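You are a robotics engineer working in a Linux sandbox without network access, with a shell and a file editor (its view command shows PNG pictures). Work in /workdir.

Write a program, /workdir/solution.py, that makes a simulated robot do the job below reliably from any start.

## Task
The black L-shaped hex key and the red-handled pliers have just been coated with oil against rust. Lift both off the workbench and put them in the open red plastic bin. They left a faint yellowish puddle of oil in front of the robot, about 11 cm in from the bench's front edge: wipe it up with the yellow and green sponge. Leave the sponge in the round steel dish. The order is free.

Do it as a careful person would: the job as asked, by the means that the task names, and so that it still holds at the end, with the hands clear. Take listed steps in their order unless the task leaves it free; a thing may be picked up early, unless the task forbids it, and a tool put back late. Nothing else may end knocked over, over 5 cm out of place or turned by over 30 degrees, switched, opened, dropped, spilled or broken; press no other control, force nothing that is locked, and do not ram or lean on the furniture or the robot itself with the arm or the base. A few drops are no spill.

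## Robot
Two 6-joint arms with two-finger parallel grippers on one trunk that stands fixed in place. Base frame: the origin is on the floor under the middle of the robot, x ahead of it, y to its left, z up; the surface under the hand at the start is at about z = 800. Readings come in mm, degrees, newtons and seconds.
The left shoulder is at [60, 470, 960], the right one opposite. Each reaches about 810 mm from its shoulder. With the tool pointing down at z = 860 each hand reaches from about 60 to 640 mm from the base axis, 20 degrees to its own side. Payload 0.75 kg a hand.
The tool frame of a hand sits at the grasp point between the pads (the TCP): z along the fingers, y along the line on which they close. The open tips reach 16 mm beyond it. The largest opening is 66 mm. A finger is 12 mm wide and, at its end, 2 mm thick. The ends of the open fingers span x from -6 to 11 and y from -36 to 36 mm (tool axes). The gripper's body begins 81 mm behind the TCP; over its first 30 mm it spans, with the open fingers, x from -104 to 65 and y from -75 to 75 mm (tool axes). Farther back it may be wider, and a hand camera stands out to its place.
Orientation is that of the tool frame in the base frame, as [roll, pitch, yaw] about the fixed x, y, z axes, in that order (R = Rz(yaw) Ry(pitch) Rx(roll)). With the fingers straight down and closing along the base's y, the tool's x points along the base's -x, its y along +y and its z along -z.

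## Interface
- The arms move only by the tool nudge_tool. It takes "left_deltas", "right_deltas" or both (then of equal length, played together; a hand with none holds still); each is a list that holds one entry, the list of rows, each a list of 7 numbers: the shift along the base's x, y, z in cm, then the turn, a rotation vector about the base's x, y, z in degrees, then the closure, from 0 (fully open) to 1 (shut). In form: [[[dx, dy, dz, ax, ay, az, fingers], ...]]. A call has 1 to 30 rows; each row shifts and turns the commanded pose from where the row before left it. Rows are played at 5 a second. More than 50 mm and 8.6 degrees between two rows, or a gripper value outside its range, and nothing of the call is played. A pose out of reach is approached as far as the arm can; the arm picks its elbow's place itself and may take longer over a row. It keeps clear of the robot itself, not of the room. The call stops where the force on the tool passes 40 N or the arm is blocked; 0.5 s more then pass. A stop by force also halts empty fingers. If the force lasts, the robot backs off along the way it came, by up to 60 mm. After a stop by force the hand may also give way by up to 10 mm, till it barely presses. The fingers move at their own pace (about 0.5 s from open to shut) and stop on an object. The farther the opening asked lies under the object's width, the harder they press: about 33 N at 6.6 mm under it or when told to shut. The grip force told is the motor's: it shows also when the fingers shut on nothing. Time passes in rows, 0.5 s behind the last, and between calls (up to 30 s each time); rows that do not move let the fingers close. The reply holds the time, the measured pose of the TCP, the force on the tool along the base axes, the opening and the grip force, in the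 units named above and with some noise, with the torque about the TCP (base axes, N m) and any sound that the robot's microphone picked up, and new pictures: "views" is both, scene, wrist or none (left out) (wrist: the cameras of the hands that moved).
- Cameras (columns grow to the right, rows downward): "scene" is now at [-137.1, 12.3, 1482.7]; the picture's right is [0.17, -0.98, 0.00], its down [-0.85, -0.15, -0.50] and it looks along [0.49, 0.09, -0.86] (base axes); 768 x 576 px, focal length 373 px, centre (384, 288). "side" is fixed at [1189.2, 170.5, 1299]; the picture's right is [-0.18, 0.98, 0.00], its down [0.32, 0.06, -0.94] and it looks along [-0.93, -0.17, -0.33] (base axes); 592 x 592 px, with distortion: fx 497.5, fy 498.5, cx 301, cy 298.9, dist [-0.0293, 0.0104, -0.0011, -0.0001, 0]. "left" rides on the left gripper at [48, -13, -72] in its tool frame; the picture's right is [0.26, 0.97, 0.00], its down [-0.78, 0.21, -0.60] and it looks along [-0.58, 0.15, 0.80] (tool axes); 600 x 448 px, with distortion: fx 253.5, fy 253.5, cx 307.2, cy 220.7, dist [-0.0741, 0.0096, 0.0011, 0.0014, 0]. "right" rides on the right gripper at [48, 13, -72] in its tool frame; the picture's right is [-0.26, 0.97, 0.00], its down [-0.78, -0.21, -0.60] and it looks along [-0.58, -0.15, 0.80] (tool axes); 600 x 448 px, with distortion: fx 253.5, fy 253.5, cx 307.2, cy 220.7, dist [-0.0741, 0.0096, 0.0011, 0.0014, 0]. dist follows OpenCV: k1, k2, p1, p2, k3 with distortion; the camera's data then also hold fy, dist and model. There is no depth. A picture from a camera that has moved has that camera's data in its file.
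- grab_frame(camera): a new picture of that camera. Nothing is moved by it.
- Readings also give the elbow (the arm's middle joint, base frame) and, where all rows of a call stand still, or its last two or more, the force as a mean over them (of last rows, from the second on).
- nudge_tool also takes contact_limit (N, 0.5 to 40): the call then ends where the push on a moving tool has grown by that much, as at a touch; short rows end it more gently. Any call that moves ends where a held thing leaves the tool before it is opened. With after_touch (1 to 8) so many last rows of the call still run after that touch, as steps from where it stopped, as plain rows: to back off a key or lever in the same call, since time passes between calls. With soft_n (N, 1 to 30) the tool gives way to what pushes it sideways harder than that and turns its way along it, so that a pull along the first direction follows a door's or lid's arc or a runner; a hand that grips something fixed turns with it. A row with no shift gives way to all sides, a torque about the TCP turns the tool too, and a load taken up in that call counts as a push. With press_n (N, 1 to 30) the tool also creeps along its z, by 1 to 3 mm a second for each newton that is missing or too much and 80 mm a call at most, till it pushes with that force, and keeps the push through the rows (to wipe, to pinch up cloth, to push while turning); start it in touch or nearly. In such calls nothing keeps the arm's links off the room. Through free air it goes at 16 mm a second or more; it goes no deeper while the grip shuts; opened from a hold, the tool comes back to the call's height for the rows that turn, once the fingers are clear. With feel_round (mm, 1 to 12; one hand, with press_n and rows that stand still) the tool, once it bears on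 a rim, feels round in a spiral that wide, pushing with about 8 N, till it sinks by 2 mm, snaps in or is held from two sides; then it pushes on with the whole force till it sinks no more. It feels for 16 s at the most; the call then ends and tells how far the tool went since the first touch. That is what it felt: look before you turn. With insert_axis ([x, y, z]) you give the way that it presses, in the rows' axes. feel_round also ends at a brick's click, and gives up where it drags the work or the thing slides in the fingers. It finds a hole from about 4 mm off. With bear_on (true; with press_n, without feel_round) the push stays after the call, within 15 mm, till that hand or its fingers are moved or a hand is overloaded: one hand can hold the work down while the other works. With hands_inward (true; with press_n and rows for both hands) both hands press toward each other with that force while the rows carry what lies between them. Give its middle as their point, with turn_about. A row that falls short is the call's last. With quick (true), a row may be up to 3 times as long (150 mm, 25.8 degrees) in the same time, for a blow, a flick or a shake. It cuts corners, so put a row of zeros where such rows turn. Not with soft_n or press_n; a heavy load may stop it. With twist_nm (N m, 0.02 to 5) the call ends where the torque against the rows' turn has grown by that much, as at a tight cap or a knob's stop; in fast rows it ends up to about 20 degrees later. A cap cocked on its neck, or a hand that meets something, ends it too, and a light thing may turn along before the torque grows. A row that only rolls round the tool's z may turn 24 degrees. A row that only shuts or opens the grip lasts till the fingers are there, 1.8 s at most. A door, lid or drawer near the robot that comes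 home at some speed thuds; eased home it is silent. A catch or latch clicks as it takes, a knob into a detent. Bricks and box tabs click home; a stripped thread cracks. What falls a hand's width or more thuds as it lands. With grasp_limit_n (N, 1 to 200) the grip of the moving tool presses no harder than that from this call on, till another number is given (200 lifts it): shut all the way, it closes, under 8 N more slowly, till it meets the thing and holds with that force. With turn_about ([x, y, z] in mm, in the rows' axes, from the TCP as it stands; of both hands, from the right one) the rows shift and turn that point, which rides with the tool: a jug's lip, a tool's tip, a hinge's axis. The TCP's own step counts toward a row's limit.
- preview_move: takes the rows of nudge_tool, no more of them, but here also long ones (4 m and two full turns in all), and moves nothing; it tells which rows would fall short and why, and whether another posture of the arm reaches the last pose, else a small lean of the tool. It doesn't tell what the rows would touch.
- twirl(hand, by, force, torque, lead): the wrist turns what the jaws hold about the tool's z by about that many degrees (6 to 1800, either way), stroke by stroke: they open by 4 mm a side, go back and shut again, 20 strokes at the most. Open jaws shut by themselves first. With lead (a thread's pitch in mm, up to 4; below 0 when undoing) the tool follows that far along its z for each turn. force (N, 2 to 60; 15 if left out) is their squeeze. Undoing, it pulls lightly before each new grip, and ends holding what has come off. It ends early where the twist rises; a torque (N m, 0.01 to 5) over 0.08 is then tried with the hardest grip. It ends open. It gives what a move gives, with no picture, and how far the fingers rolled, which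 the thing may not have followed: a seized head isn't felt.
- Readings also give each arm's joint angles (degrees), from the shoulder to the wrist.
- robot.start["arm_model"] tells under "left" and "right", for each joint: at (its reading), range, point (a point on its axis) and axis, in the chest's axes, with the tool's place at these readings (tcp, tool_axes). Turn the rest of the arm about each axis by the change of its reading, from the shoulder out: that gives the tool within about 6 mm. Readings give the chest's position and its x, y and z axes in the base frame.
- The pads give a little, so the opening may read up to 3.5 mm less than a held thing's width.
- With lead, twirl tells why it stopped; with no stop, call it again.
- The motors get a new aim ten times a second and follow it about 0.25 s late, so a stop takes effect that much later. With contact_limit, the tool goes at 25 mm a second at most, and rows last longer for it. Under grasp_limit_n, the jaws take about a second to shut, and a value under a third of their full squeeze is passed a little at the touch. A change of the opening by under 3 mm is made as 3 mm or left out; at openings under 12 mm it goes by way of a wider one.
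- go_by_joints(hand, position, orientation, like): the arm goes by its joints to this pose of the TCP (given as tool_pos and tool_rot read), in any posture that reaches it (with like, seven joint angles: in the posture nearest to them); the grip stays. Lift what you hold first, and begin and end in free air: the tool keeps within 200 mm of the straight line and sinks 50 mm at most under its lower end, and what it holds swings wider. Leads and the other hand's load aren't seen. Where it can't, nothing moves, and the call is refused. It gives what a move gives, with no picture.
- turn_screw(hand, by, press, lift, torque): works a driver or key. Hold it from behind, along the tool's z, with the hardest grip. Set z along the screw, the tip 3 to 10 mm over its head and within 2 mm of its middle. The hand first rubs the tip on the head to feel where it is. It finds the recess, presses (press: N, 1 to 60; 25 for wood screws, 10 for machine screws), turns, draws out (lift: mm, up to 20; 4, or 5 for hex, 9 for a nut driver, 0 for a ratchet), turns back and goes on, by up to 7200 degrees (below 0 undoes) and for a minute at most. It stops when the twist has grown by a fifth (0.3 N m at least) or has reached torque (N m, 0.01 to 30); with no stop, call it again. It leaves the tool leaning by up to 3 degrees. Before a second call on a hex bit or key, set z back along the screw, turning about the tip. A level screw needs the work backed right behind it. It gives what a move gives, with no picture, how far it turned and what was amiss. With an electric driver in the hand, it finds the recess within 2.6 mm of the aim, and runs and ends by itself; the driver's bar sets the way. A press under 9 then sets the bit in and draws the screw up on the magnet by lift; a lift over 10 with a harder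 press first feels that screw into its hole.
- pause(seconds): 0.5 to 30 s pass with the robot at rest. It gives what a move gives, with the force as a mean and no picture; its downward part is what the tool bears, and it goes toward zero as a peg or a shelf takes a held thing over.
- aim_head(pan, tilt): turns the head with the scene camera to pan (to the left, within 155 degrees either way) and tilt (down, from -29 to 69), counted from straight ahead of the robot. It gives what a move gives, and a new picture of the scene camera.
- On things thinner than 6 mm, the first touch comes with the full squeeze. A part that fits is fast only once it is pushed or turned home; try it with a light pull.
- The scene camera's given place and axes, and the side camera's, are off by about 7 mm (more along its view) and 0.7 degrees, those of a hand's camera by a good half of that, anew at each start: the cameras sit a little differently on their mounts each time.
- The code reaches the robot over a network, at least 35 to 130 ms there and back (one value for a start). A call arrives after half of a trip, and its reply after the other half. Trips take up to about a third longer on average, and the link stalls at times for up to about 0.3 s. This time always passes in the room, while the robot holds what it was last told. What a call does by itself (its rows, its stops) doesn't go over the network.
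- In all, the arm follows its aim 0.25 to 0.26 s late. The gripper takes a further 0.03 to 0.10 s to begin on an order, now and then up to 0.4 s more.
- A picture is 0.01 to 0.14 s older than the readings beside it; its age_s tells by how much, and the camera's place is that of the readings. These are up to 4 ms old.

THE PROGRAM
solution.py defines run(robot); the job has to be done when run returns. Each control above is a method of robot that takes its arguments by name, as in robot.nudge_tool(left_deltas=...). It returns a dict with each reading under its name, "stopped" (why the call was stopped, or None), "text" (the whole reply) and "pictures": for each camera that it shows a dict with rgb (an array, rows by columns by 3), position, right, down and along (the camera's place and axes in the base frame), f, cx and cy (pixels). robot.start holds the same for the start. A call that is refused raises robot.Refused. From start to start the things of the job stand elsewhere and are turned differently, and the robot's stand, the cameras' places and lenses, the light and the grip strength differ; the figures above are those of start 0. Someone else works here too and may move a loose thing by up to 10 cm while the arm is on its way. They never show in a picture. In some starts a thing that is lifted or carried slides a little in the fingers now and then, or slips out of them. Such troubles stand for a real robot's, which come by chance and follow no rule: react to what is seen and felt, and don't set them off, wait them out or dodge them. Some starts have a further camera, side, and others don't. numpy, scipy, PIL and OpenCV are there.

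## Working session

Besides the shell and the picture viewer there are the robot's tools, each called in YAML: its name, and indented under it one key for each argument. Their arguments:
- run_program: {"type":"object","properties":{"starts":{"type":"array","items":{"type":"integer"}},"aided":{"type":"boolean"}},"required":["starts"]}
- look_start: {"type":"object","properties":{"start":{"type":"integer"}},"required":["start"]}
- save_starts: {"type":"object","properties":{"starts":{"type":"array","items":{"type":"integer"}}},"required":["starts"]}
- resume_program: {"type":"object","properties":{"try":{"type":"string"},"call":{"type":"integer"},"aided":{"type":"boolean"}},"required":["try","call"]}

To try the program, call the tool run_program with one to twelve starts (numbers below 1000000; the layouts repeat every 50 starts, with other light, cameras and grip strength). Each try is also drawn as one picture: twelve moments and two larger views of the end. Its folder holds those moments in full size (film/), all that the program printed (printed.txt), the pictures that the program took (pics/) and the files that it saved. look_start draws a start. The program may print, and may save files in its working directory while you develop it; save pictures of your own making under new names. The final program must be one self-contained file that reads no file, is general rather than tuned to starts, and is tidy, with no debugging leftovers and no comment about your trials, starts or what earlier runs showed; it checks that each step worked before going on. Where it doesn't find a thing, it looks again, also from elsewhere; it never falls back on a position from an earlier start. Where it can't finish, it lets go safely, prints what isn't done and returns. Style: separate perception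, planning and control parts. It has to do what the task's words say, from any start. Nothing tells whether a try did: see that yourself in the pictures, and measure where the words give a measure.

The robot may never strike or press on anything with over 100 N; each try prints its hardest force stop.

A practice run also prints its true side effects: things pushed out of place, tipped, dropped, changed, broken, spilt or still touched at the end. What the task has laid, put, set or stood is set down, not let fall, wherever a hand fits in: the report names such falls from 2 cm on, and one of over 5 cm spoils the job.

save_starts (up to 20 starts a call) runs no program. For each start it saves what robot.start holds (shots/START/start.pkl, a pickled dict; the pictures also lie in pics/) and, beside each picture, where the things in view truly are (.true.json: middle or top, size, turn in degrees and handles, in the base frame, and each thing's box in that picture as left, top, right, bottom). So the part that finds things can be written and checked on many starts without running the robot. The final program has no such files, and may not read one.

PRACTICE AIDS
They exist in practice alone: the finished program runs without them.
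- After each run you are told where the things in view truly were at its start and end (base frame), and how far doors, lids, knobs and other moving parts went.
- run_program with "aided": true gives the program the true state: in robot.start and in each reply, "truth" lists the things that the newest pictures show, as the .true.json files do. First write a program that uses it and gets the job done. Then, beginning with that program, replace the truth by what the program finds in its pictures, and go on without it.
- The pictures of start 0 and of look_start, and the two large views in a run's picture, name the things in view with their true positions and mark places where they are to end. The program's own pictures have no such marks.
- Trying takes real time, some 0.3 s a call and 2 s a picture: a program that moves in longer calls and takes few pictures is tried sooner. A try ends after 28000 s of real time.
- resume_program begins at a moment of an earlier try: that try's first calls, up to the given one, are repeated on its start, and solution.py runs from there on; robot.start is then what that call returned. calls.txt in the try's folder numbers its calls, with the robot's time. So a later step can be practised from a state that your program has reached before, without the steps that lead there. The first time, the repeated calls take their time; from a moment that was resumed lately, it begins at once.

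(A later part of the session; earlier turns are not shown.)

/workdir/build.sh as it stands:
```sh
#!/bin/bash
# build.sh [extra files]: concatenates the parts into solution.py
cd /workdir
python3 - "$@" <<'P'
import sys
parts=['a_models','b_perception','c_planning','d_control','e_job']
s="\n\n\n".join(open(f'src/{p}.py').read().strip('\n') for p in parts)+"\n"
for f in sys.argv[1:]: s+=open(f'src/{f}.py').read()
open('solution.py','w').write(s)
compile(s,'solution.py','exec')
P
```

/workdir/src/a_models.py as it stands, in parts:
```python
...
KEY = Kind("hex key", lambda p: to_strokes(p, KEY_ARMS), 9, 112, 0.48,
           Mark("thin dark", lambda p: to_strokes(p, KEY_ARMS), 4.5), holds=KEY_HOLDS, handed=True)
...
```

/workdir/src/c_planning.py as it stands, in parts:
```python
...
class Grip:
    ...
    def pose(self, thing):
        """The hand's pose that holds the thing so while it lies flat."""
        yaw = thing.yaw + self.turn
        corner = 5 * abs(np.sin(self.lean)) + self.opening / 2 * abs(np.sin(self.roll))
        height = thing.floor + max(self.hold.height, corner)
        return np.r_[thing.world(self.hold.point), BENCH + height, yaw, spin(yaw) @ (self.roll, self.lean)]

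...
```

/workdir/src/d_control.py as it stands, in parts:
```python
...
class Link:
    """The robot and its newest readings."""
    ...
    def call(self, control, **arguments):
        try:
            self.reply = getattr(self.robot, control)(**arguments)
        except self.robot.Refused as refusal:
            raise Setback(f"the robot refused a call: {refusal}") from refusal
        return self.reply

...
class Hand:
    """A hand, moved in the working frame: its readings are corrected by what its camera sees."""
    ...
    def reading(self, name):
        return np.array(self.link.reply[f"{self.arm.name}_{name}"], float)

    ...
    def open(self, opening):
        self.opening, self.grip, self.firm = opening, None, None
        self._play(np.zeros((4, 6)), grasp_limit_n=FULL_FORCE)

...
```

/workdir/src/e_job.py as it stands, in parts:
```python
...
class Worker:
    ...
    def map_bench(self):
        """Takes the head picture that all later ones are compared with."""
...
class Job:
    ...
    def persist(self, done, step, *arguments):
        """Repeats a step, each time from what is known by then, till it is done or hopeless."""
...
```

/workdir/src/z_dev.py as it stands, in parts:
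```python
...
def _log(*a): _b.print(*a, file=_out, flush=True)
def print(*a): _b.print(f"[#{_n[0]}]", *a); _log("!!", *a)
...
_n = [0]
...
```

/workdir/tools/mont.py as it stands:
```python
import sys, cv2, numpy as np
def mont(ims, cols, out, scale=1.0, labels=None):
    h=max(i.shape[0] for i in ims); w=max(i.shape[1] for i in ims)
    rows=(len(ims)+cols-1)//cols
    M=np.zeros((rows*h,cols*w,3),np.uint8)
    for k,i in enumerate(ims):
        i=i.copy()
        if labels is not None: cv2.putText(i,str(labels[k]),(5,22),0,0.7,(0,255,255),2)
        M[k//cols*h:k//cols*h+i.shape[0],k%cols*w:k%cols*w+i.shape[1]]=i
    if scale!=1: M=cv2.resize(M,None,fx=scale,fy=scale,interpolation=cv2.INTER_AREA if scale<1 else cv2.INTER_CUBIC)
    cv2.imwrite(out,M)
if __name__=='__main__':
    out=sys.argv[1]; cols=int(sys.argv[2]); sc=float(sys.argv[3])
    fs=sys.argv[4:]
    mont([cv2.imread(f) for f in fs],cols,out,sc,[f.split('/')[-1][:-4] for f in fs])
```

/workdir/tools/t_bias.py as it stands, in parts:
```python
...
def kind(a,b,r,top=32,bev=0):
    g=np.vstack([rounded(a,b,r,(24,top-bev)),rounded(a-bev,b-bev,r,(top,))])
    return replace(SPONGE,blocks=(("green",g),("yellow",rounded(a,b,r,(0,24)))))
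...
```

resume_program:
  try: "024_start8"
  call: 43

```text
start 8: the program ran to its end; ended at 115 s after 26 calls; force stops 0; side effects: hex key was dropped, not set down; sponge was laid on the spill, not wiped over it; hex key was let fall 22 cm into its place; picture: runs/025_start8/film.png
truly, at the start (base frame, mm): hex key middle [446.0, 52.0, 805.0], turned 137.0 degrees; parts bin middle [334.0, 322.0, 862.0], turned 26.0 degrees; pliers middle [401.0, -38.0, 808.0], turned 0.0 degrees; sponge middle [292.0, -188.0, 816.0]; steel parts dish middle [449.0, -183.0, 821.0], turned 81.0 degrees; new pump inlet nut middle [611.0, -57.0, 937.0], turned to -0.0 degrees (shut 0.0, open 360.0)
truly, at the end (base frame, mm): hex key middle [353.0, 298.0, 809.0], turned 149.0 degrees; parts bin middle [334.0, 322.0, 862.0], turned 26.0 degrees; pliers middle [401.0, -38.0, 808.0], turned 0.0 degrees; sponge middle [292.0, -188.0, 816.0]; steel parts dish middle [449.0, -183.0, 821.0], turned 81.0 degrees; right washer wheel middle [636.0, 486.0, 953.0], turned to 0.0 degrees (shut 0.0, open 360.0); socket middle [615.0, 180.0, 813.0], turned -115.0 degrees; socket middle [619.0, 144.0, 813.0], turned -95.0 degrees; socket middle [615.0, 108.0, 813.0], turned -75.0 degrees
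truly, parts that move: new pump inlet nut turns from 0 (shut) to 360 (open) degrees: -0 at the start, -0 to -0 on the way, -0 at the end; right washer wheel turns from 0 (shut) to 360 (open) degrees: 0 at the start, 0 to 0 on the way, 0 at the end
[#2] 0 67.4 8.4 25.9 None
[#3] 1 68.2 8.4 26.0 None
[#4] 2 69.0 8.4 25.7 None
[#5] 3 69.8 8.4 26.1 None
[#6] 4 70.6 8.4 26.1 None
[#7] 5 71.3 8.4 26.4 None
[#8] 6 72.2 8.4 26.6 None
[#9] 7 73.0 8.4 26.6 None
[#10] 8 73.8 8.4 25.9 None
[#11] 9 74.6 8.4 26.0 None
[#12] 10 75.4 8.4 25.3 None
[#13] 11 77.0 0.0 20.4 stopped in row 1 (left hand): the held thing left the tool; the commanded pose is now the measured one
[#14] 12 77.8 0.0 20.3 None
[#15] 13 78.5 0.0 20.5 None
[#16] 14 79.3 0.0 20.9 None
[#17] 0 82.9 0.0 20.5 None
[#18] 1 86.5 0.0 19.9 None
[#19] 2 90.1 0.0 20.0 None
[#20] 3 93.7 0.0 20.4 None
[#21] 4 97.3 0.0 20.4 None
[#22] 5 100.8 0.0 20.9 None
[#23] 6 104.4 0.0 20.4 None
[#24] 7 108.0 0.0 20.9 None
[#25] 8 111.7 0.0 20.5 None
[#26] 9 115.3 0.0 19.7 None
```

```bash
cd /workdir; ls runs/025_start8/pics; python3 - <<'E'
import sys,cv2,glob
sys.path.insert(0,'/workdir/tools')
from mont import mont
fs=sorted(glob.glob('/workdir/runs/025_start8/pics/*left.png'))[-4:]
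import numpy as np
mont([np.clip(cv2.imread(f)[60:300,180:420].astype(float)**0.55*14,0,255).astype(np.uint8) for f in fs],4,'/workdir/view/m.png',1.9,[f[-14:] for f in fs])
E
```

```text
054_left.json
054_left.png
060_left.json
060_left.png
066_left.json
066_left.png
072_left.json
072_left.png
```

View /workdir/view/m.png

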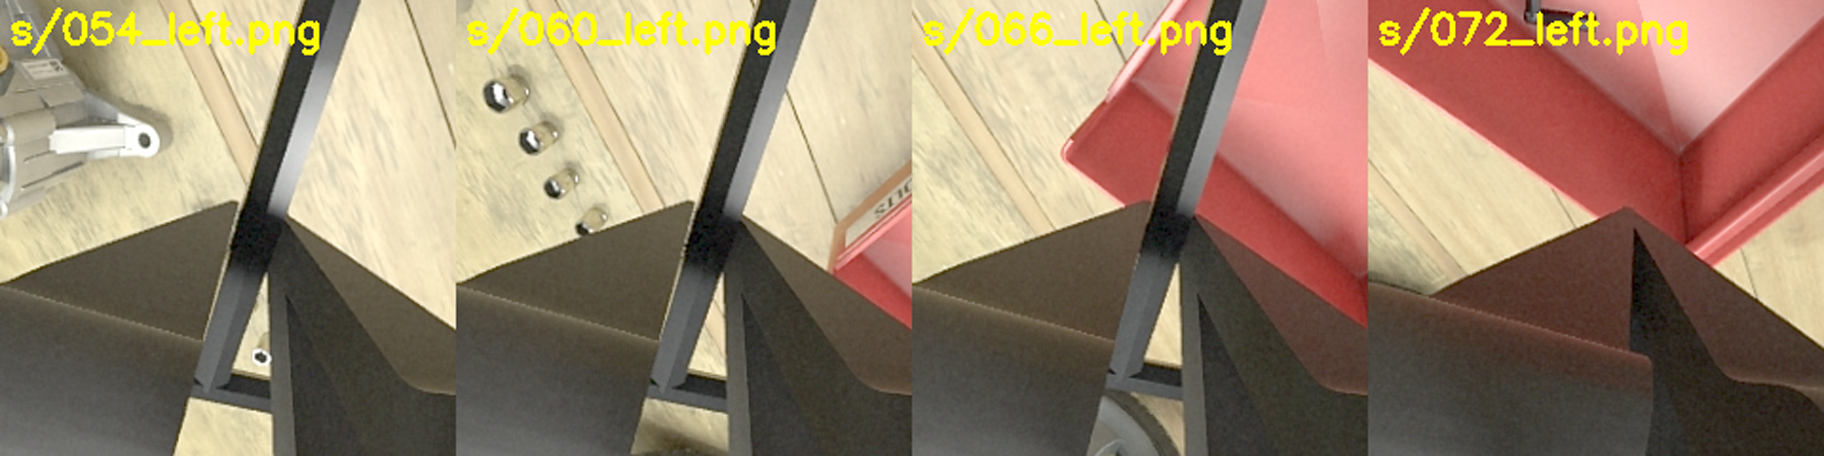

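```bash
cd /workdir; python3 - <<'E'
import re,glob
for f in sorted(glob.glob('runs/02[0-4]_start*/log.txt')+glob.glob('runs/018_start*/log.txt')):
    cur=None; out=[]
    for l in open(f):
        if l.startswith('TAKE'): cur=l.split()[2]; seq=[]; held=False
        m=re.match(r"    #(\d+) t(\d+) (\w+) .* w ([\d.]+) g ([\d.]+)",l)
        if m and cur in('hex','pliers'):
            w,g=float(m[4]),float(m[5])
            if g>15 and not held: held=m[3]
            if held==m[3] and (not seq or abs(w-seq[-1][1])>0.35 or g<10): seq.append((int(m[1]),w,g))
        if cur and (l.startswith('  RELEASE') or 'slipped' in l):
            if cur!='sponge' and len(seq)>1: out.append(cur+' '+' '.join(f"#{n}:{w}"+("!" if g<10 else "") for n,w,g in seq[:8]))
            cur=None
    print(f[5:-8],' | '.join(out))
E
awk '/#18[5-9] t/{f=1} f' runs/024_start6/log.txt | grep -v "track bin\|track dish\|track sponge" | cut -c1-200 | sed -n 1,50p
```

```text
018_start10 pliers #158:50.6 #170:49.6
018_start12 pliers #84:50.3 #93:51.7! #94:0.0 | pliers #112:50.7 #133:50.3 | pliers #169:51.0 #179:50.3
018_start2 pliers #84:49.7 #93:0.0 | pliers #127:38.2 #131:37.5 #132:36.1 #136:35.6 #137:35.0 #146:34.0 #152:33.1 #163:32.7
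018_start24 
018_start25 hex #24:8.8 #26:8.4 #54:8.0 | pliers #133:50.8 #140:0.0 | pliers #166:50.8 #190:50.0
018_start3 
020_start24 hex #35:9.8 #37:8.3
020_start25 hex #33:8.8 #34:8.4 #69:8.0
020_start3 
021_start0 
021_start12 pliers #159:49.3 #182:48.6
021_start2 pliers #117:36.8 #126:36.3 #127:32.2 #131:31.7 #144:31.3 #148:30.8 | pliers #181:50.6 #193:49.5 #194:49.0
021_start3 
021_start5 pliers #97:50.8 #127:49.6 #129:48.3
022_start0 
023_start0 
024_start0 
024_start5 pliers #98:49.8 #110:49.1
024_start6 pliers #189:36.6 #192:36.0 #196:35.6 #199:31.4 #210:31.0 #216:30.4
024_start7 pliers #100:49.7 #112:48.9 | pliers #163:50.4 #174:49.9 #176:49.4
024_start8 hex #32:9.0 #35:8.4 #44:0.0 | pliers #91:43.1 #99:42.5 #102:41.9 #117:41.5 #132:40.0 #134:39.4 | pliers #170:49.6 #183:49.0
024_start9 
    #185 t263 left 2 rows [ 0.3 -0.1 -8. ]  -> w 50.2 g 0.1 F [4.0, -4.2, 5.3]  
      goal [385.6  23.9 813.1] [-76.4  -6.8  -5.8] err [-1.1 -1.6  0.8] [ 0.2 -0.3  0.2]
    #186 t264 left 2 rows [ 1.   1.5 -8. ]  -> w 49.8 g 0.1 F [3.6, -5.2, 10.2]  
      goal [385.6  23.9 805.9] [-76.4  -6.8  -5.8] err [-0.5 -0.5  0.9] [ 0.2 -0.   0. ]
    #187 t265 left 2 rows [ 0.5  0.4 -8. ]  -> w 50.2 g 0.1 F [6.1, -6.2, 12.6]  
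      goal [385.6  23.9 798.8] [-76.4  -6.8  -5.8] err [1.7 0.4 1. ] [-0.1 -0.2 -0.4]
    #188 t266 left 1 rows [0. 0. 1.]  -> w 50.2 g 0.1 F [7.5, -7.8, 11.2]  
      goal [387.3  24.3 800.8] [-76.5  -7.   -6.1] err [ 0.1 -0.  -1. ] [-0.1 -0.1 -0. ]
    #189 t267 left 4 rows [0. 0. 0.] {'grasp_limit_n': 200.0} -> w 36.6 g 26.8 F [-7.6, 10.0, 5.3]  
    #190 t269 left 4 rows [0. 0. 0.] {'grasp_limit_n': 200.0} -> w 36.6 g 27.3 F [-7.2, 9.9, 4.5]  
    #191 t270 left 2 rows [ 0.   0.  11.3]  -> w 36.3 g 26.0 F [-6.7, 10.7, -1.1]  
      goal [386.9  24.2 811.1] [-76.6  -7.   -6. ] err [ -2.4   3.5 -11.3] [0.  1.1 0.7]
    #192 t271 left 2 rows [ 2.2 -3.2 11.3]  -> w 36.0 g 26.2 F [1.1, -0.8, -5.1]  
      goal [386.9  24.2 811.1] [-76.6  -7.   -6. ] err [ -3.5   3.5 -10.8] [0.1 1.  0.9]
    #193 t272 left 2 rows [ 3.2 -3.2 11.1]  -> w 36.0 g 25.9 F [2.7, -3.2, -7.0]  
      goal [386.9  24.2 811.4] [-76.6  -7.   -6. ] err [-1.4  1.  -7.2] [-0.2  0.6  0.7]
    #194 t273 left 2 rows [ 1.2 -0.8  9.1]  -> w 36.0 g 25.9 F [4.8, -6.8, -8.3]  
      goal [386.9  24.2 813.3] [-76.6  -7.   -6. ] err [-0.1 -0.7 -3.1] [-0.2  0.1  0.2]
    #195 t273 left 1 rows [0.1 0.7 7. ]  -> w 36.0 g 25.2 F [-0.6, 1.7, -10.1]  
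      goal [386.9  24.2 817.2] [-76.6  -7.   -6. ] err [ 0.7 -0.3 -0.7] [ 0.1  0.  -0.1]
    #196 t274 left 1 rows [-0.7  0.3  7. ]  -> w 35.6 g 24.7 F [-1.5, 2.2, -11.0]  
      goal [386.9  24.2 823.5] [-76.6  -7.   -6. ] err [ 0.1  0.2 -0.1] [ 0.2  0.1 -0.1]
PUT left pliers cost 8.5 [350.3 218.  842.8] [329.    5.2   8.6]
    #197 t275 left 2 rows [ 0.  0. 12.]  -> w 35.6 g 24.7 F [-2.0, 2.1, -11.0]  
      goal [387.   24.5 835.4] [-76.4  -6.9  -6.1] err [ 0.4 -0.5 -0.3] [ 0.1  0.  -0. ]
    #198 t276 left 2 rows [-0.4  0.5 12. ]  -> w 35.3 g 23.6 F [-2.1, 2.9, -10.1]  
      goal [387.   24.5 847.1] [-76.4  -6.9  -6.1] err [ 0.3 -0.3 -0.3] [ 0.1  0.  -0. ]
    #199 t278 left 2 rows [-0.3  0.3 12. ]  -> w 31.4 g 26.7 F [6.0, -8.7, -7.6]  
    #200 t280 left 6 rows [0. 0. 0.]  -> w 31.4 g 26.2 F [7.1, -11.1, -6.4]  
!! Looking again: the pliers slid in the fingers.
PUT left pliers cost 0.1 [362.6   9.7 802.4] [255.   -8.8  -1.8]
    #201 t281 left 4 rows [ 0.   0.  67.6]  -> w 31.4 g 27.1 F [-2.4, 3.2, -11.5]  
      goal [388.  23. 929.] [-76.9  -7.3  -6.2] err [ 2.  -2.4 -2.7] [0.1 0.2 0. ]
    #202 t283 left 6 rows [-28.1 -10.4 -13.3]  -> w 31.4 g 27.1 F [1.0, -0.5, -8.4]  
      goal [362.6   9.7 913. ] [-105.    -8.8   -1.8] err [2.1 1.3 4. ] [ 0.7 -0.6  1.3]
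  survey #203 moved=False 
    #204 t285 left 1 rows [0. 0. 0.] {'views': 'wrist'} -> w 31.4 g 26.7 F [1.8, -1.2, -8.7]  
  look left ok=True shift [-14.5  -8.5  -1.7] twist [-1.7  1.3 -1.1] pose [364.5  11.2 917.3] [-104.8   -9.7   -0.1] offs [array([-2.7,  4.6,  1.7])]
    #205 t286 left 2 rows [ -2.3  -1.9 -15.1]  -> w 31.4 g 27.0 F [15.2, -21.2, 0.8]  
      goal [362.6   9.7 902.3] [-105.    -8.8   -1.8] err [ 0.4 -0.9  4.9] [-0.6 -0.7  0.1]
    #206 t287 left 2 rows [ -0.4   0.7 -15. ]  -> w 31.4 g 26.8 F [11.9, -15.9, 0.3]  
      goal [362.6   9.7 892.2] [-105.    -8.8   -1.8] err [-0.3 -0.3  5.6] [ 0.2 -0.5 -0.5]
    #207 t288 left 2 rows [  0.5   0.1 -15. ]  -> w 31.4 g 26.9 F [5.8, -7.4, 4.4]  
      goal [362.6   9.7 882.8] [-105.    -8.8   -1.8] err [ 0.2 -1.  10.2] [ 0.2 -0.8 -0.7]
    #208 t289 left 2 rows [ -0.    0.7 -15. ]  -> w 31.4 g 26.7 F [2.8, -4.8, 4.4]  
      goal [362.6   9.7 878. ] [-105.    -8.8   -1.8] err [-1.   0.2  4.3] [-0.2 -0.5 -0.4]
    #209 t290 left 2 rows [  1.2  -0.4 -15. ]  -> w 31.4 g 26.9 F [-3.8, 4.7, 1.4]  
      goal [362.6   9.7 867.3] [-105.    -8.8   -1.8] err [-1.1  0.2 -2.2] [-0.2  0.5  0.4]
    #210 t291 left 2 rows [ 1.  -0.1 -8. ]  -> w 31.0 g 26.7 F [4.8, -6.4, 4.7]  
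      goal [362.6   9.7 857.1] [-105.    -8.8   -1.8] err [ 0.3 -1.2  1.6] [ 0.  -0.2 -0.2]
```

```bash
cd /workdir; cat > src/z_slip.py <<'E'


def run(robot):
    link = Link(robot)
    def go(name, rows):
        r = link.call("nudge_tool", left_deltas=[[row + [1] for row in rows]])
        print(name, r["t"], r["left_width"], r["left_gripper_force"], r["stopped"])
    go("tilt", [[0, 0, 0, 6, 2.6, 0]] * 4)
    go("back", [[0, 0, 0, -6, -2.6, 0]] * 4)
    for i in range(4):
        go("shake z", [[0, 0, -4, 0, 0, 0], [0, 0, 4, 0, 0, 0]] * 4)
        go("shake xy", [[-3, 3, 0, 0, 0, 0], [3, -3, 0, 0, 0, 0]] * 4)
    for i in range(3):
        r = link.call("pause", seconds=15)
        print(i, r["t"], r["left_width"], r["left_gripper_force"], r["stopped"])
E
./build.sh z_dev z_slip
```

```text
(no output)
```

resume_program:
  try: "024_start8"
  call: 43

```text
start 8: the program ran to its end; ended at 133 s after 13 calls; force stops 0; side effects: hex key was dropped, not set down; sponge was laid on the spill, not wiped over it; hex key was let fall 22 cm into its place; picture: runs/026_start8/film.png
truly, at the start (base frame, mm): hex key middle [446.0, 52.0, 805.0], turned 137.0 degrees; parts bin middle [334.0, 322.0, 862.0], turned 26.0 degrees; pliers middle [401.0, -38.0, 808.0], turned 0.0 degrees; sponge middle [292.0, -188.0, 816.0]; steel parts dish middle [449.0, -183.0, 821.0], turned 81.0 degrees; new pump inlet nut middle [611.0, -57.0, 937.0], turned to -0.0 degrees (shut 0.0, open 360.0)
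truly, at the end (base frame, mm): hex key middle [512.0, 39.0, 805.0], turned -146.0 degrees; parts bin middle [334.0, 322.0, 862.0], turned 26.0 degrees; pliers middle [401.0, -38.0, 808.0], turned 0.0 degrees; sponge middle [292.0, -188.0, 816.0]; steel parts dish middle [449.0, -183.0, 821.0], turned 81.0 degrees; new pump inlet nut middle [611.0, -57.0, 937.0], turned to -0.0 degrees (shut 0.0, open 360.0); socket middle [619.0, 72.0, 813.0], turned -55.0 degrees; socket middle [615.0, 108.0, 813.0], turned -75.0 degrees; socket middle [619.0, 144.0, 813.0], turned -95.0 degrees; socket middle [615.0, 180.0, 813.0], turned -115.0 degrees; new pump middle [700.0, -50.0, 876.0], turned 110.0 degrees; new pump soap barb middle [703.0, -135.0, 880.0], slid to 0.0 (shut 0.0, open 0.0)
truly, parts that move: new pump inlet nut turns from 0 (shut) to 360 (open) degrees: -0 at the start, -0 to -0 on the way, -0 at the end; new pump soap barb slides from 0 (shut) to 0 (open) mm: 0 at the start, 0 to 0 on the way, 0 at the end
[#1] tilt 66.8 8.4 26.4 None
[#2] back 68.2 8.4 26.3 None
[#3] shake z 70.4 8.4 25.6 None
[#4] shake xy 72.6 8.4 26.0 None
[#5] shake z 74.8 8.4 26.0 None
[#6] shake xy 77.6 0.0 20.3 stopped in row 8 (left hand): the held thing left the tool; the commanded pose is now the measured one
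[#7] shake z 79.9 0.0 20.2 None
[#8] shake xy 82.1 0.0 20.3 None
[#9] shake z 84.3 0.0 20.7 None
[#10] shake xy 86.5 0.0 20.9 None
[#11] 0 102.1 0.0 20.9 None
[#12] 1 117.7 0.0 20.6 None
[#13] 2 133.2 0.0 20.0 None
```

```bash
cd /workdir; python3 - <<'E'
import sys,cv2,glob
sys.path.insert(0,'/workdir/tools')
from mont import mont
fs=sorted(glob.glob('/workdir/runs/025_start8/pics/*left.png'))[-4:-1]
import numpy as np
ims=[]
for f in fs:
    im=np.clip(cv2.imread(f)[150:290,265:365].astype(float)**0.55*16,0,255).astype(np.uint8)
    im=cv2.resize(im,None,fx=6,fy=6,interpolation=cv2.INTER_CUBIC)
    for y in range(0,840,60): cv2.line(im,(0,y),(600,y),(0,255,0),1)
    for x in range(0,600,60): cv2.line(im,(x,0),(x,840),(0,255,0),1)
    ims.append(im)
mont(ims,3,'/workdir/view/m.png',1,[f[-14:] for f in fs])
E
```

```text
(no output)
```

View /workdir/view/m.png

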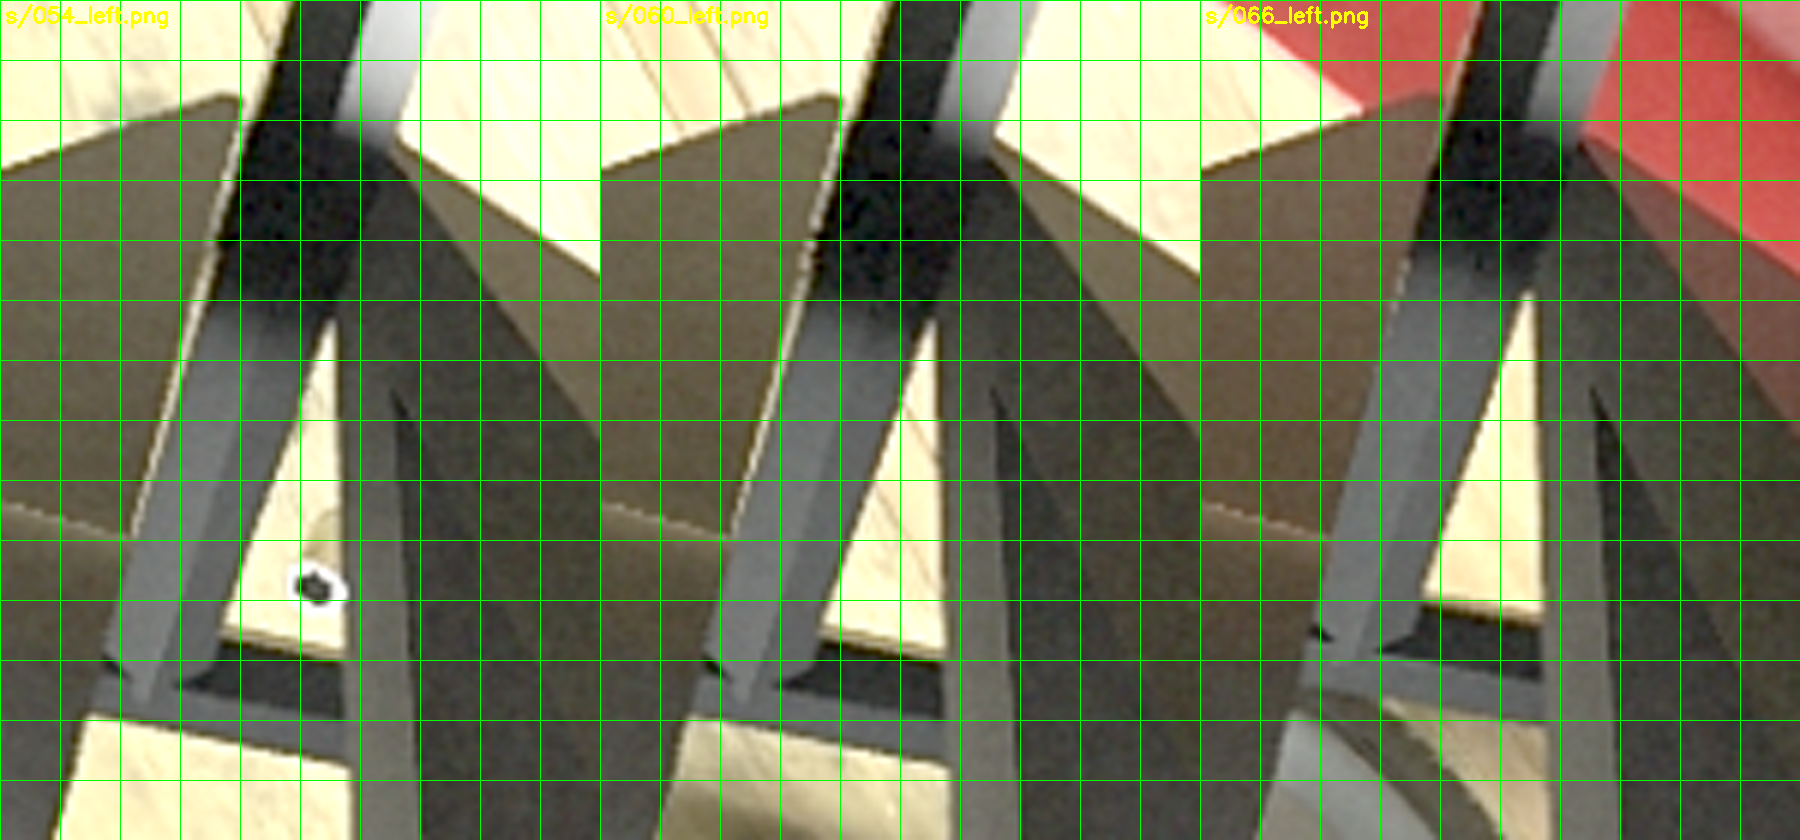

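```bash
cd /workdir; cat > src/z_slip.py <<'E'


_play0 = Hand._play
def _play1(h, rows, **o):
    if h.grip and "views" not in o: o["views"] = "wrist"
    try:
        return _play0(h, rows, **o)
    finally:
        if h.grip and h.arm.name in h.link.reply.get("pictures", {}):
            cv2.imwrite(f"k{_n[0]:03d}.jpg", np.ascontiguousarray(h.link.reply["pictures"][h.arm.name]["rgb"][..., ::-1]))
            t = [t for t in h.link.reply.get("truth", []) if t["name"] == h.grip.kind.name]
            _log("  BOX", _n[0], h.link.reply["t"], h.pose[2].round(), h.reading("width"), t and {k: v for k, v in t[0].items() if "box" in k})
Hand._play = _play1
def run(robot):
    job = Job(robot); w = job.worker
    w.map_bench()
    job.persist(lambda: KEY in w.in_bin, job.stow, KEY)
E
./build.sh z_dev z_slip
```

```text
(no output)
```

run_program:
  starts: [8,7,12,2]
  aided: true

```text
start 8: the program ran to its end; ended at 116 s after 80 calls; force stops 0; side effects: sponge was laid on the spill, not wiped over it; picture: runs/027_start8/film.png
truly, at the start (base frame, mm): hex key middle [446.0, 52.0, 805.0], turned 137.0 degrees; parts bin middle [334.0, 322.0, 862.0], turned 26.0 degrees; pliers middle [401.0, -38.0, 808.0], turned 0.0 degrees; sponge middle [292.0, -188.0, 816.0]; steel parts dish middle [449.0, -183.0, 821.0], turned 81.0 degrees; new pump inlet nut middle [611.0, -57.0, 937.0], turned to -0.0 degrees (shut 0.0, open 360.0)
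truly, at the end (base frame, mm): hex key middle [343.0, 323.0, 809.0], turned -33.0 degrees; parts bin middle [330.0, 324.0, 862.0], turned 26.0 degrees; pliers middle [401.0, -38.0, 808.0], turned 0.0 degrees; sponge middle [292.0, -188.0, 816.0]; steel parts dish middle [449.0, -183.0, 821.0], turned 81.0 degrees; right washer wheel middle [636.0, 486.0, 953.0], turned to 0.0 degrees (shut 0.0, open 360.0); socket middle [615.0, 180.0, 813.0], turned -115.0 degrees; socket middle [619.0, 144.0, 813.0], turned -95.0 degrees; socket middle [615.0, 108.0, 813.0], turned -75.0 degrees; socket middle [619.0, 72.0, 813.0], turned -55.0 degrees
truly, parts that move: new pump inlet nut turns from 0 (shut) to 360 (open) degrees: -0 at the start, -0 to -0 on the way, -0 at the end; right washer wheel turns from 0 (shut) to 360 (open) degrees: 0 at the start, 0 to 0 on the way, 0 at the end

start 7: the program ran to its end; ended at 108 s after 76 calls; force stops 0; side effects: sponge was laid on the spill, not wiped over it; picture: runs/027_start7/film.png
truly, at the start (base frame, mm): hex key middle [469.0, -7.0, 805.0], turned -100.0 degrees; parts bin middle [312.0, 201.0, 862.0], turned -27.0 degrees; pliers middle [401.0, -138.0, 808.0], turned 0.0 degrees; sponge middle [449.0, -240.0, 816.0]; steel parts dish middle [446.0, -396.0, 821.0], turned 88.0 degrees; new pump inlet nut middle [611.0, -157.0, 937.0], turned to -0.0 degrees (shut 0.0, open 360.0); socket middle [615.0, 80.0, 813.0], turned -115.0 degrees; socket middle [615.0, 8.0, 813.0], turned -75.0 degrees; socket middle [619.0, 44.0, 813.0], turned -95.0 degrees
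truly, at the end (base frame, mm): hex key middle [341.0, 223.0, 809.0], turned -68.0 degrees; parts bin middle [312.0, 201.0, 862.0], turned -27.0 degrees; pliers middle [401.0, -138.0, 808.0], turned 0.0 degrees; sponge middle [449.0, -240.0, 816.0]; steel parts dish middle [446.0, -396.0, 821.0], turned 88.0 degrees; right washer wheel middle [636.0, 386.0, 953.0], turned to 0.0 degrees (shut 0.0, open 360.0); socket middle [615.0, 80.0, 813.0], turned -115.0 degrees; socket middle [619.0, 44.0, 813.0], turned -95.0 degrees; socket middle [615.0, 8.0, 813.0], turned -75.0 degrees; socket middle [619.0, -28.0, 813.0], turned -55.0 degrees; new pump inlet nut middle [611.0, -157.0, 937.0], turned to -0.0 degrees (shut 0.0, open 360.0)
truly, parts that move: new pump inlet nut turns from 0 (shut) to 360 (open) degrees: -0 at the start, -0 to -0 on the way, -0 at the end; right washer wheel turns from 0 (shut) to 360 (open) degrees: 0 at the start, 0 to 0 on the way, 0 at the end; new pump soap barb slides from 0 (shut) to 0 (open) mm: 0 at the start, 0 to 0 on the way, 0 at the end

start 12: the program ran to its end; ended at 104 s after 76 calls; force stops 0; side effects: sponge was laid on the spill, not wiped over it; picture: runs/027_start12/film.png
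truly, at the start (base frame, mm): hex key middle [509.0, 100.0, 805.0], turned 64.0 degrees; parts bin middle [300.0, 151.0, 862.0], turned 6.0 degrees; pliers middle [406.0, -78.0, 808.0], turned -173.0 degrees; sponge middle [345.0, -206.0, 816.0]; steel parts dish middle [490.0, -250.0, 821.0], turned -90.0 degrees; new pump inlet nut middle [611.0, -107.0, 937.0], turned to -0.0 degrees (shut 0.0, open 360.0)
truly, at the end (base frame, mm): hex key middle [289.0, 166.0, 809.0], turned 125.0 degrees; parts bin middle [300.0, 151.0, 862.0], turned 6.0 degrees; pliers middle [406.0, -78.0, 808.0], turned -173.0 degrees; sponge middle [345.0, -206.0, 816.0]; steel parts dish middle [490.0, -250.0, 821.0], turned -90.0 degrees; socket middle [615.0, 130.0, 813.0], turned -115.0 degrees; socket middle [619.0, 94.0, 813.0], turned -95.0 degrees; socket middle [615.0, 58.0, 813.0], turned -75.0 degrees; socket middle [619.0, 22.0, 813.0], turned -55.0 degrees; new pump inlet nut middle [611.0, -107.0, 937.0], turned to -0.0 degrees (shut 0.0, open 360.0); right washer wheel middle [635.0, 437.0, 953.0], turned to 0.0 degrees (shut 0.0, open 360.0)
truly, parts that move: new pump inlet nut turns from 0 (shut) to 360 (open) degrees: -0 at the start, -0 to -0 on the way, -0 at the end; right washer wheel turns from 0 (shut) to 360 (open) degrees: 0 at the start, 0 to 0 on the way, 0 at the end; new pump soap barb slides from 0 (shut) to 0 (open) mm: 0 at the start, 0 to 0 on the way, 0 at the end

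start 2: the program ran to its end; ended at 118 s after 78 calls; force stops 0; side effects: sponge was laid on the spill, not wiped over it; picture: runs/027_start2/film.png
truly, at the start (base frame, mm): hex key middle [522.0, 24.0, 805.0], turned -90.0 degrees; parts bin middle [342.0, 278.0, 862.0], turned -19.0 degrees; pliers middle [424.0, -84.0, 808.0], turned 86.0 degrees; sponge middle [362.0, -264.0, 816.0]; steel parts dish middle [551.0, -304.0, 821.0], turned 179.0 degrees; new pump inlet nut middle [611.0, -107.0, 937.0], turned to -0.0 degrees (shut 0.0, open 360.0)
truly, at the end (base frame, mm): hex key middle [353.0, 267.0, 809.0], turned -78.0 degrees; parts bin middle [342.0, 278.0, 862.0], turned -19.0 degrees; pliers middle [424.0, -84.0, 808.0], turned 86.0 degrees; sponge middle [362.0, -264.0, 816.0]; steel parts dish middle [551.0, -304.0, 821.0], turned 179.0 degrees; right washer wheel middle [635.0, 437.0, 953.0], turned to 0.0 degrees (shut 0.0, open 360.0); socket middle [615.0, 130.0, 813.0], turned -115.0 degrees; socket middle [619.0, 94.0, 813.0], turned -95.0 degrees; socket middle [615.0, 58.0, 813.0], turned -75.0 degrees; socket middle [619.0, 22.0, 813.0], turned -55.0 degrees
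truly, parts that move: new pump inlet nut turns from 0 (shut) to 360 (open) degrees: -0 at the start, -0 to -0 on the way, -0 at the end; right washer wheel turns from 0 (shut) to 360 (open) degrees: 0 at the start, 0 to 0 on the way, 0 at the end
```

```bash
cd /workdir; for s in 8 7 12 2; do echo == $s; grep "BOX" runs/027_start$s/log.txt | sed "s/[{}']//g; s/box_in_picture//" | awk '{k=$0; sub(/^ *BOX [0-9]+ [0-9.]+ [0-9.]+ [0-9.]+/,"",k); if(k!=p) print; p=k}' | cut -c1-120 | head -14; done
```

```text
== 8
  BOX 36 59.3 802.0 9.0 
== 7
  BOX 34 58.6 802.0 8.3 
== 12
  BOX 33 52.3 802.0 8.2 
== 2
  BOX 37 66.5 803.0 8.5 
```

```bash
cd /workdir && ls && wc -l src/*.py && cat build.sh && ls runs | tail -20
```

```text
build.sh
pics
runs
shots
solution.py
src
src_v006
src_v009
src_v010
src_v018
src_v021
start0
tools
view
  375 src/a_models.py
  464 src/b_perception.py
  291 src/c_planning.py
  206 src/d_control.py
  398 src/e_job.py
    9 src/z_clean.py
   76 src/z_dev.py
   22 src/z_entry.py
   20 src/z_grip.py
   14 src/z_hang.py
   17 src/z_slip.py
   28 src/z_sponge.py
 1920 total
#!/bin/bash
# build.sh [extra files]: concatenates the parts into solution.py
cd /workdir
python3 - "$@" <<'P'
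import sys
parts=['a_models','b_perception','c_planning','d_control','e_job']
s="\n\n\n".join(open(f'src/{p}.py').read().strip('\n') for p in parts)+"\n"
for f in sys.argv[1:]: s+=open(f'src/{f}.py').read()
open('solution.py','w').write(s)
compile(s,'solution.py','exec')
P
020_start3
021_start0
021_start12
021_start2
021_start3
021_start5
022_start0
023_start0
024_start0
024_start5
024_start6
024_start7
024_start8
024_start9
025_start8
026_start8
027_start12
027_start2
027_start7
027_start8
```

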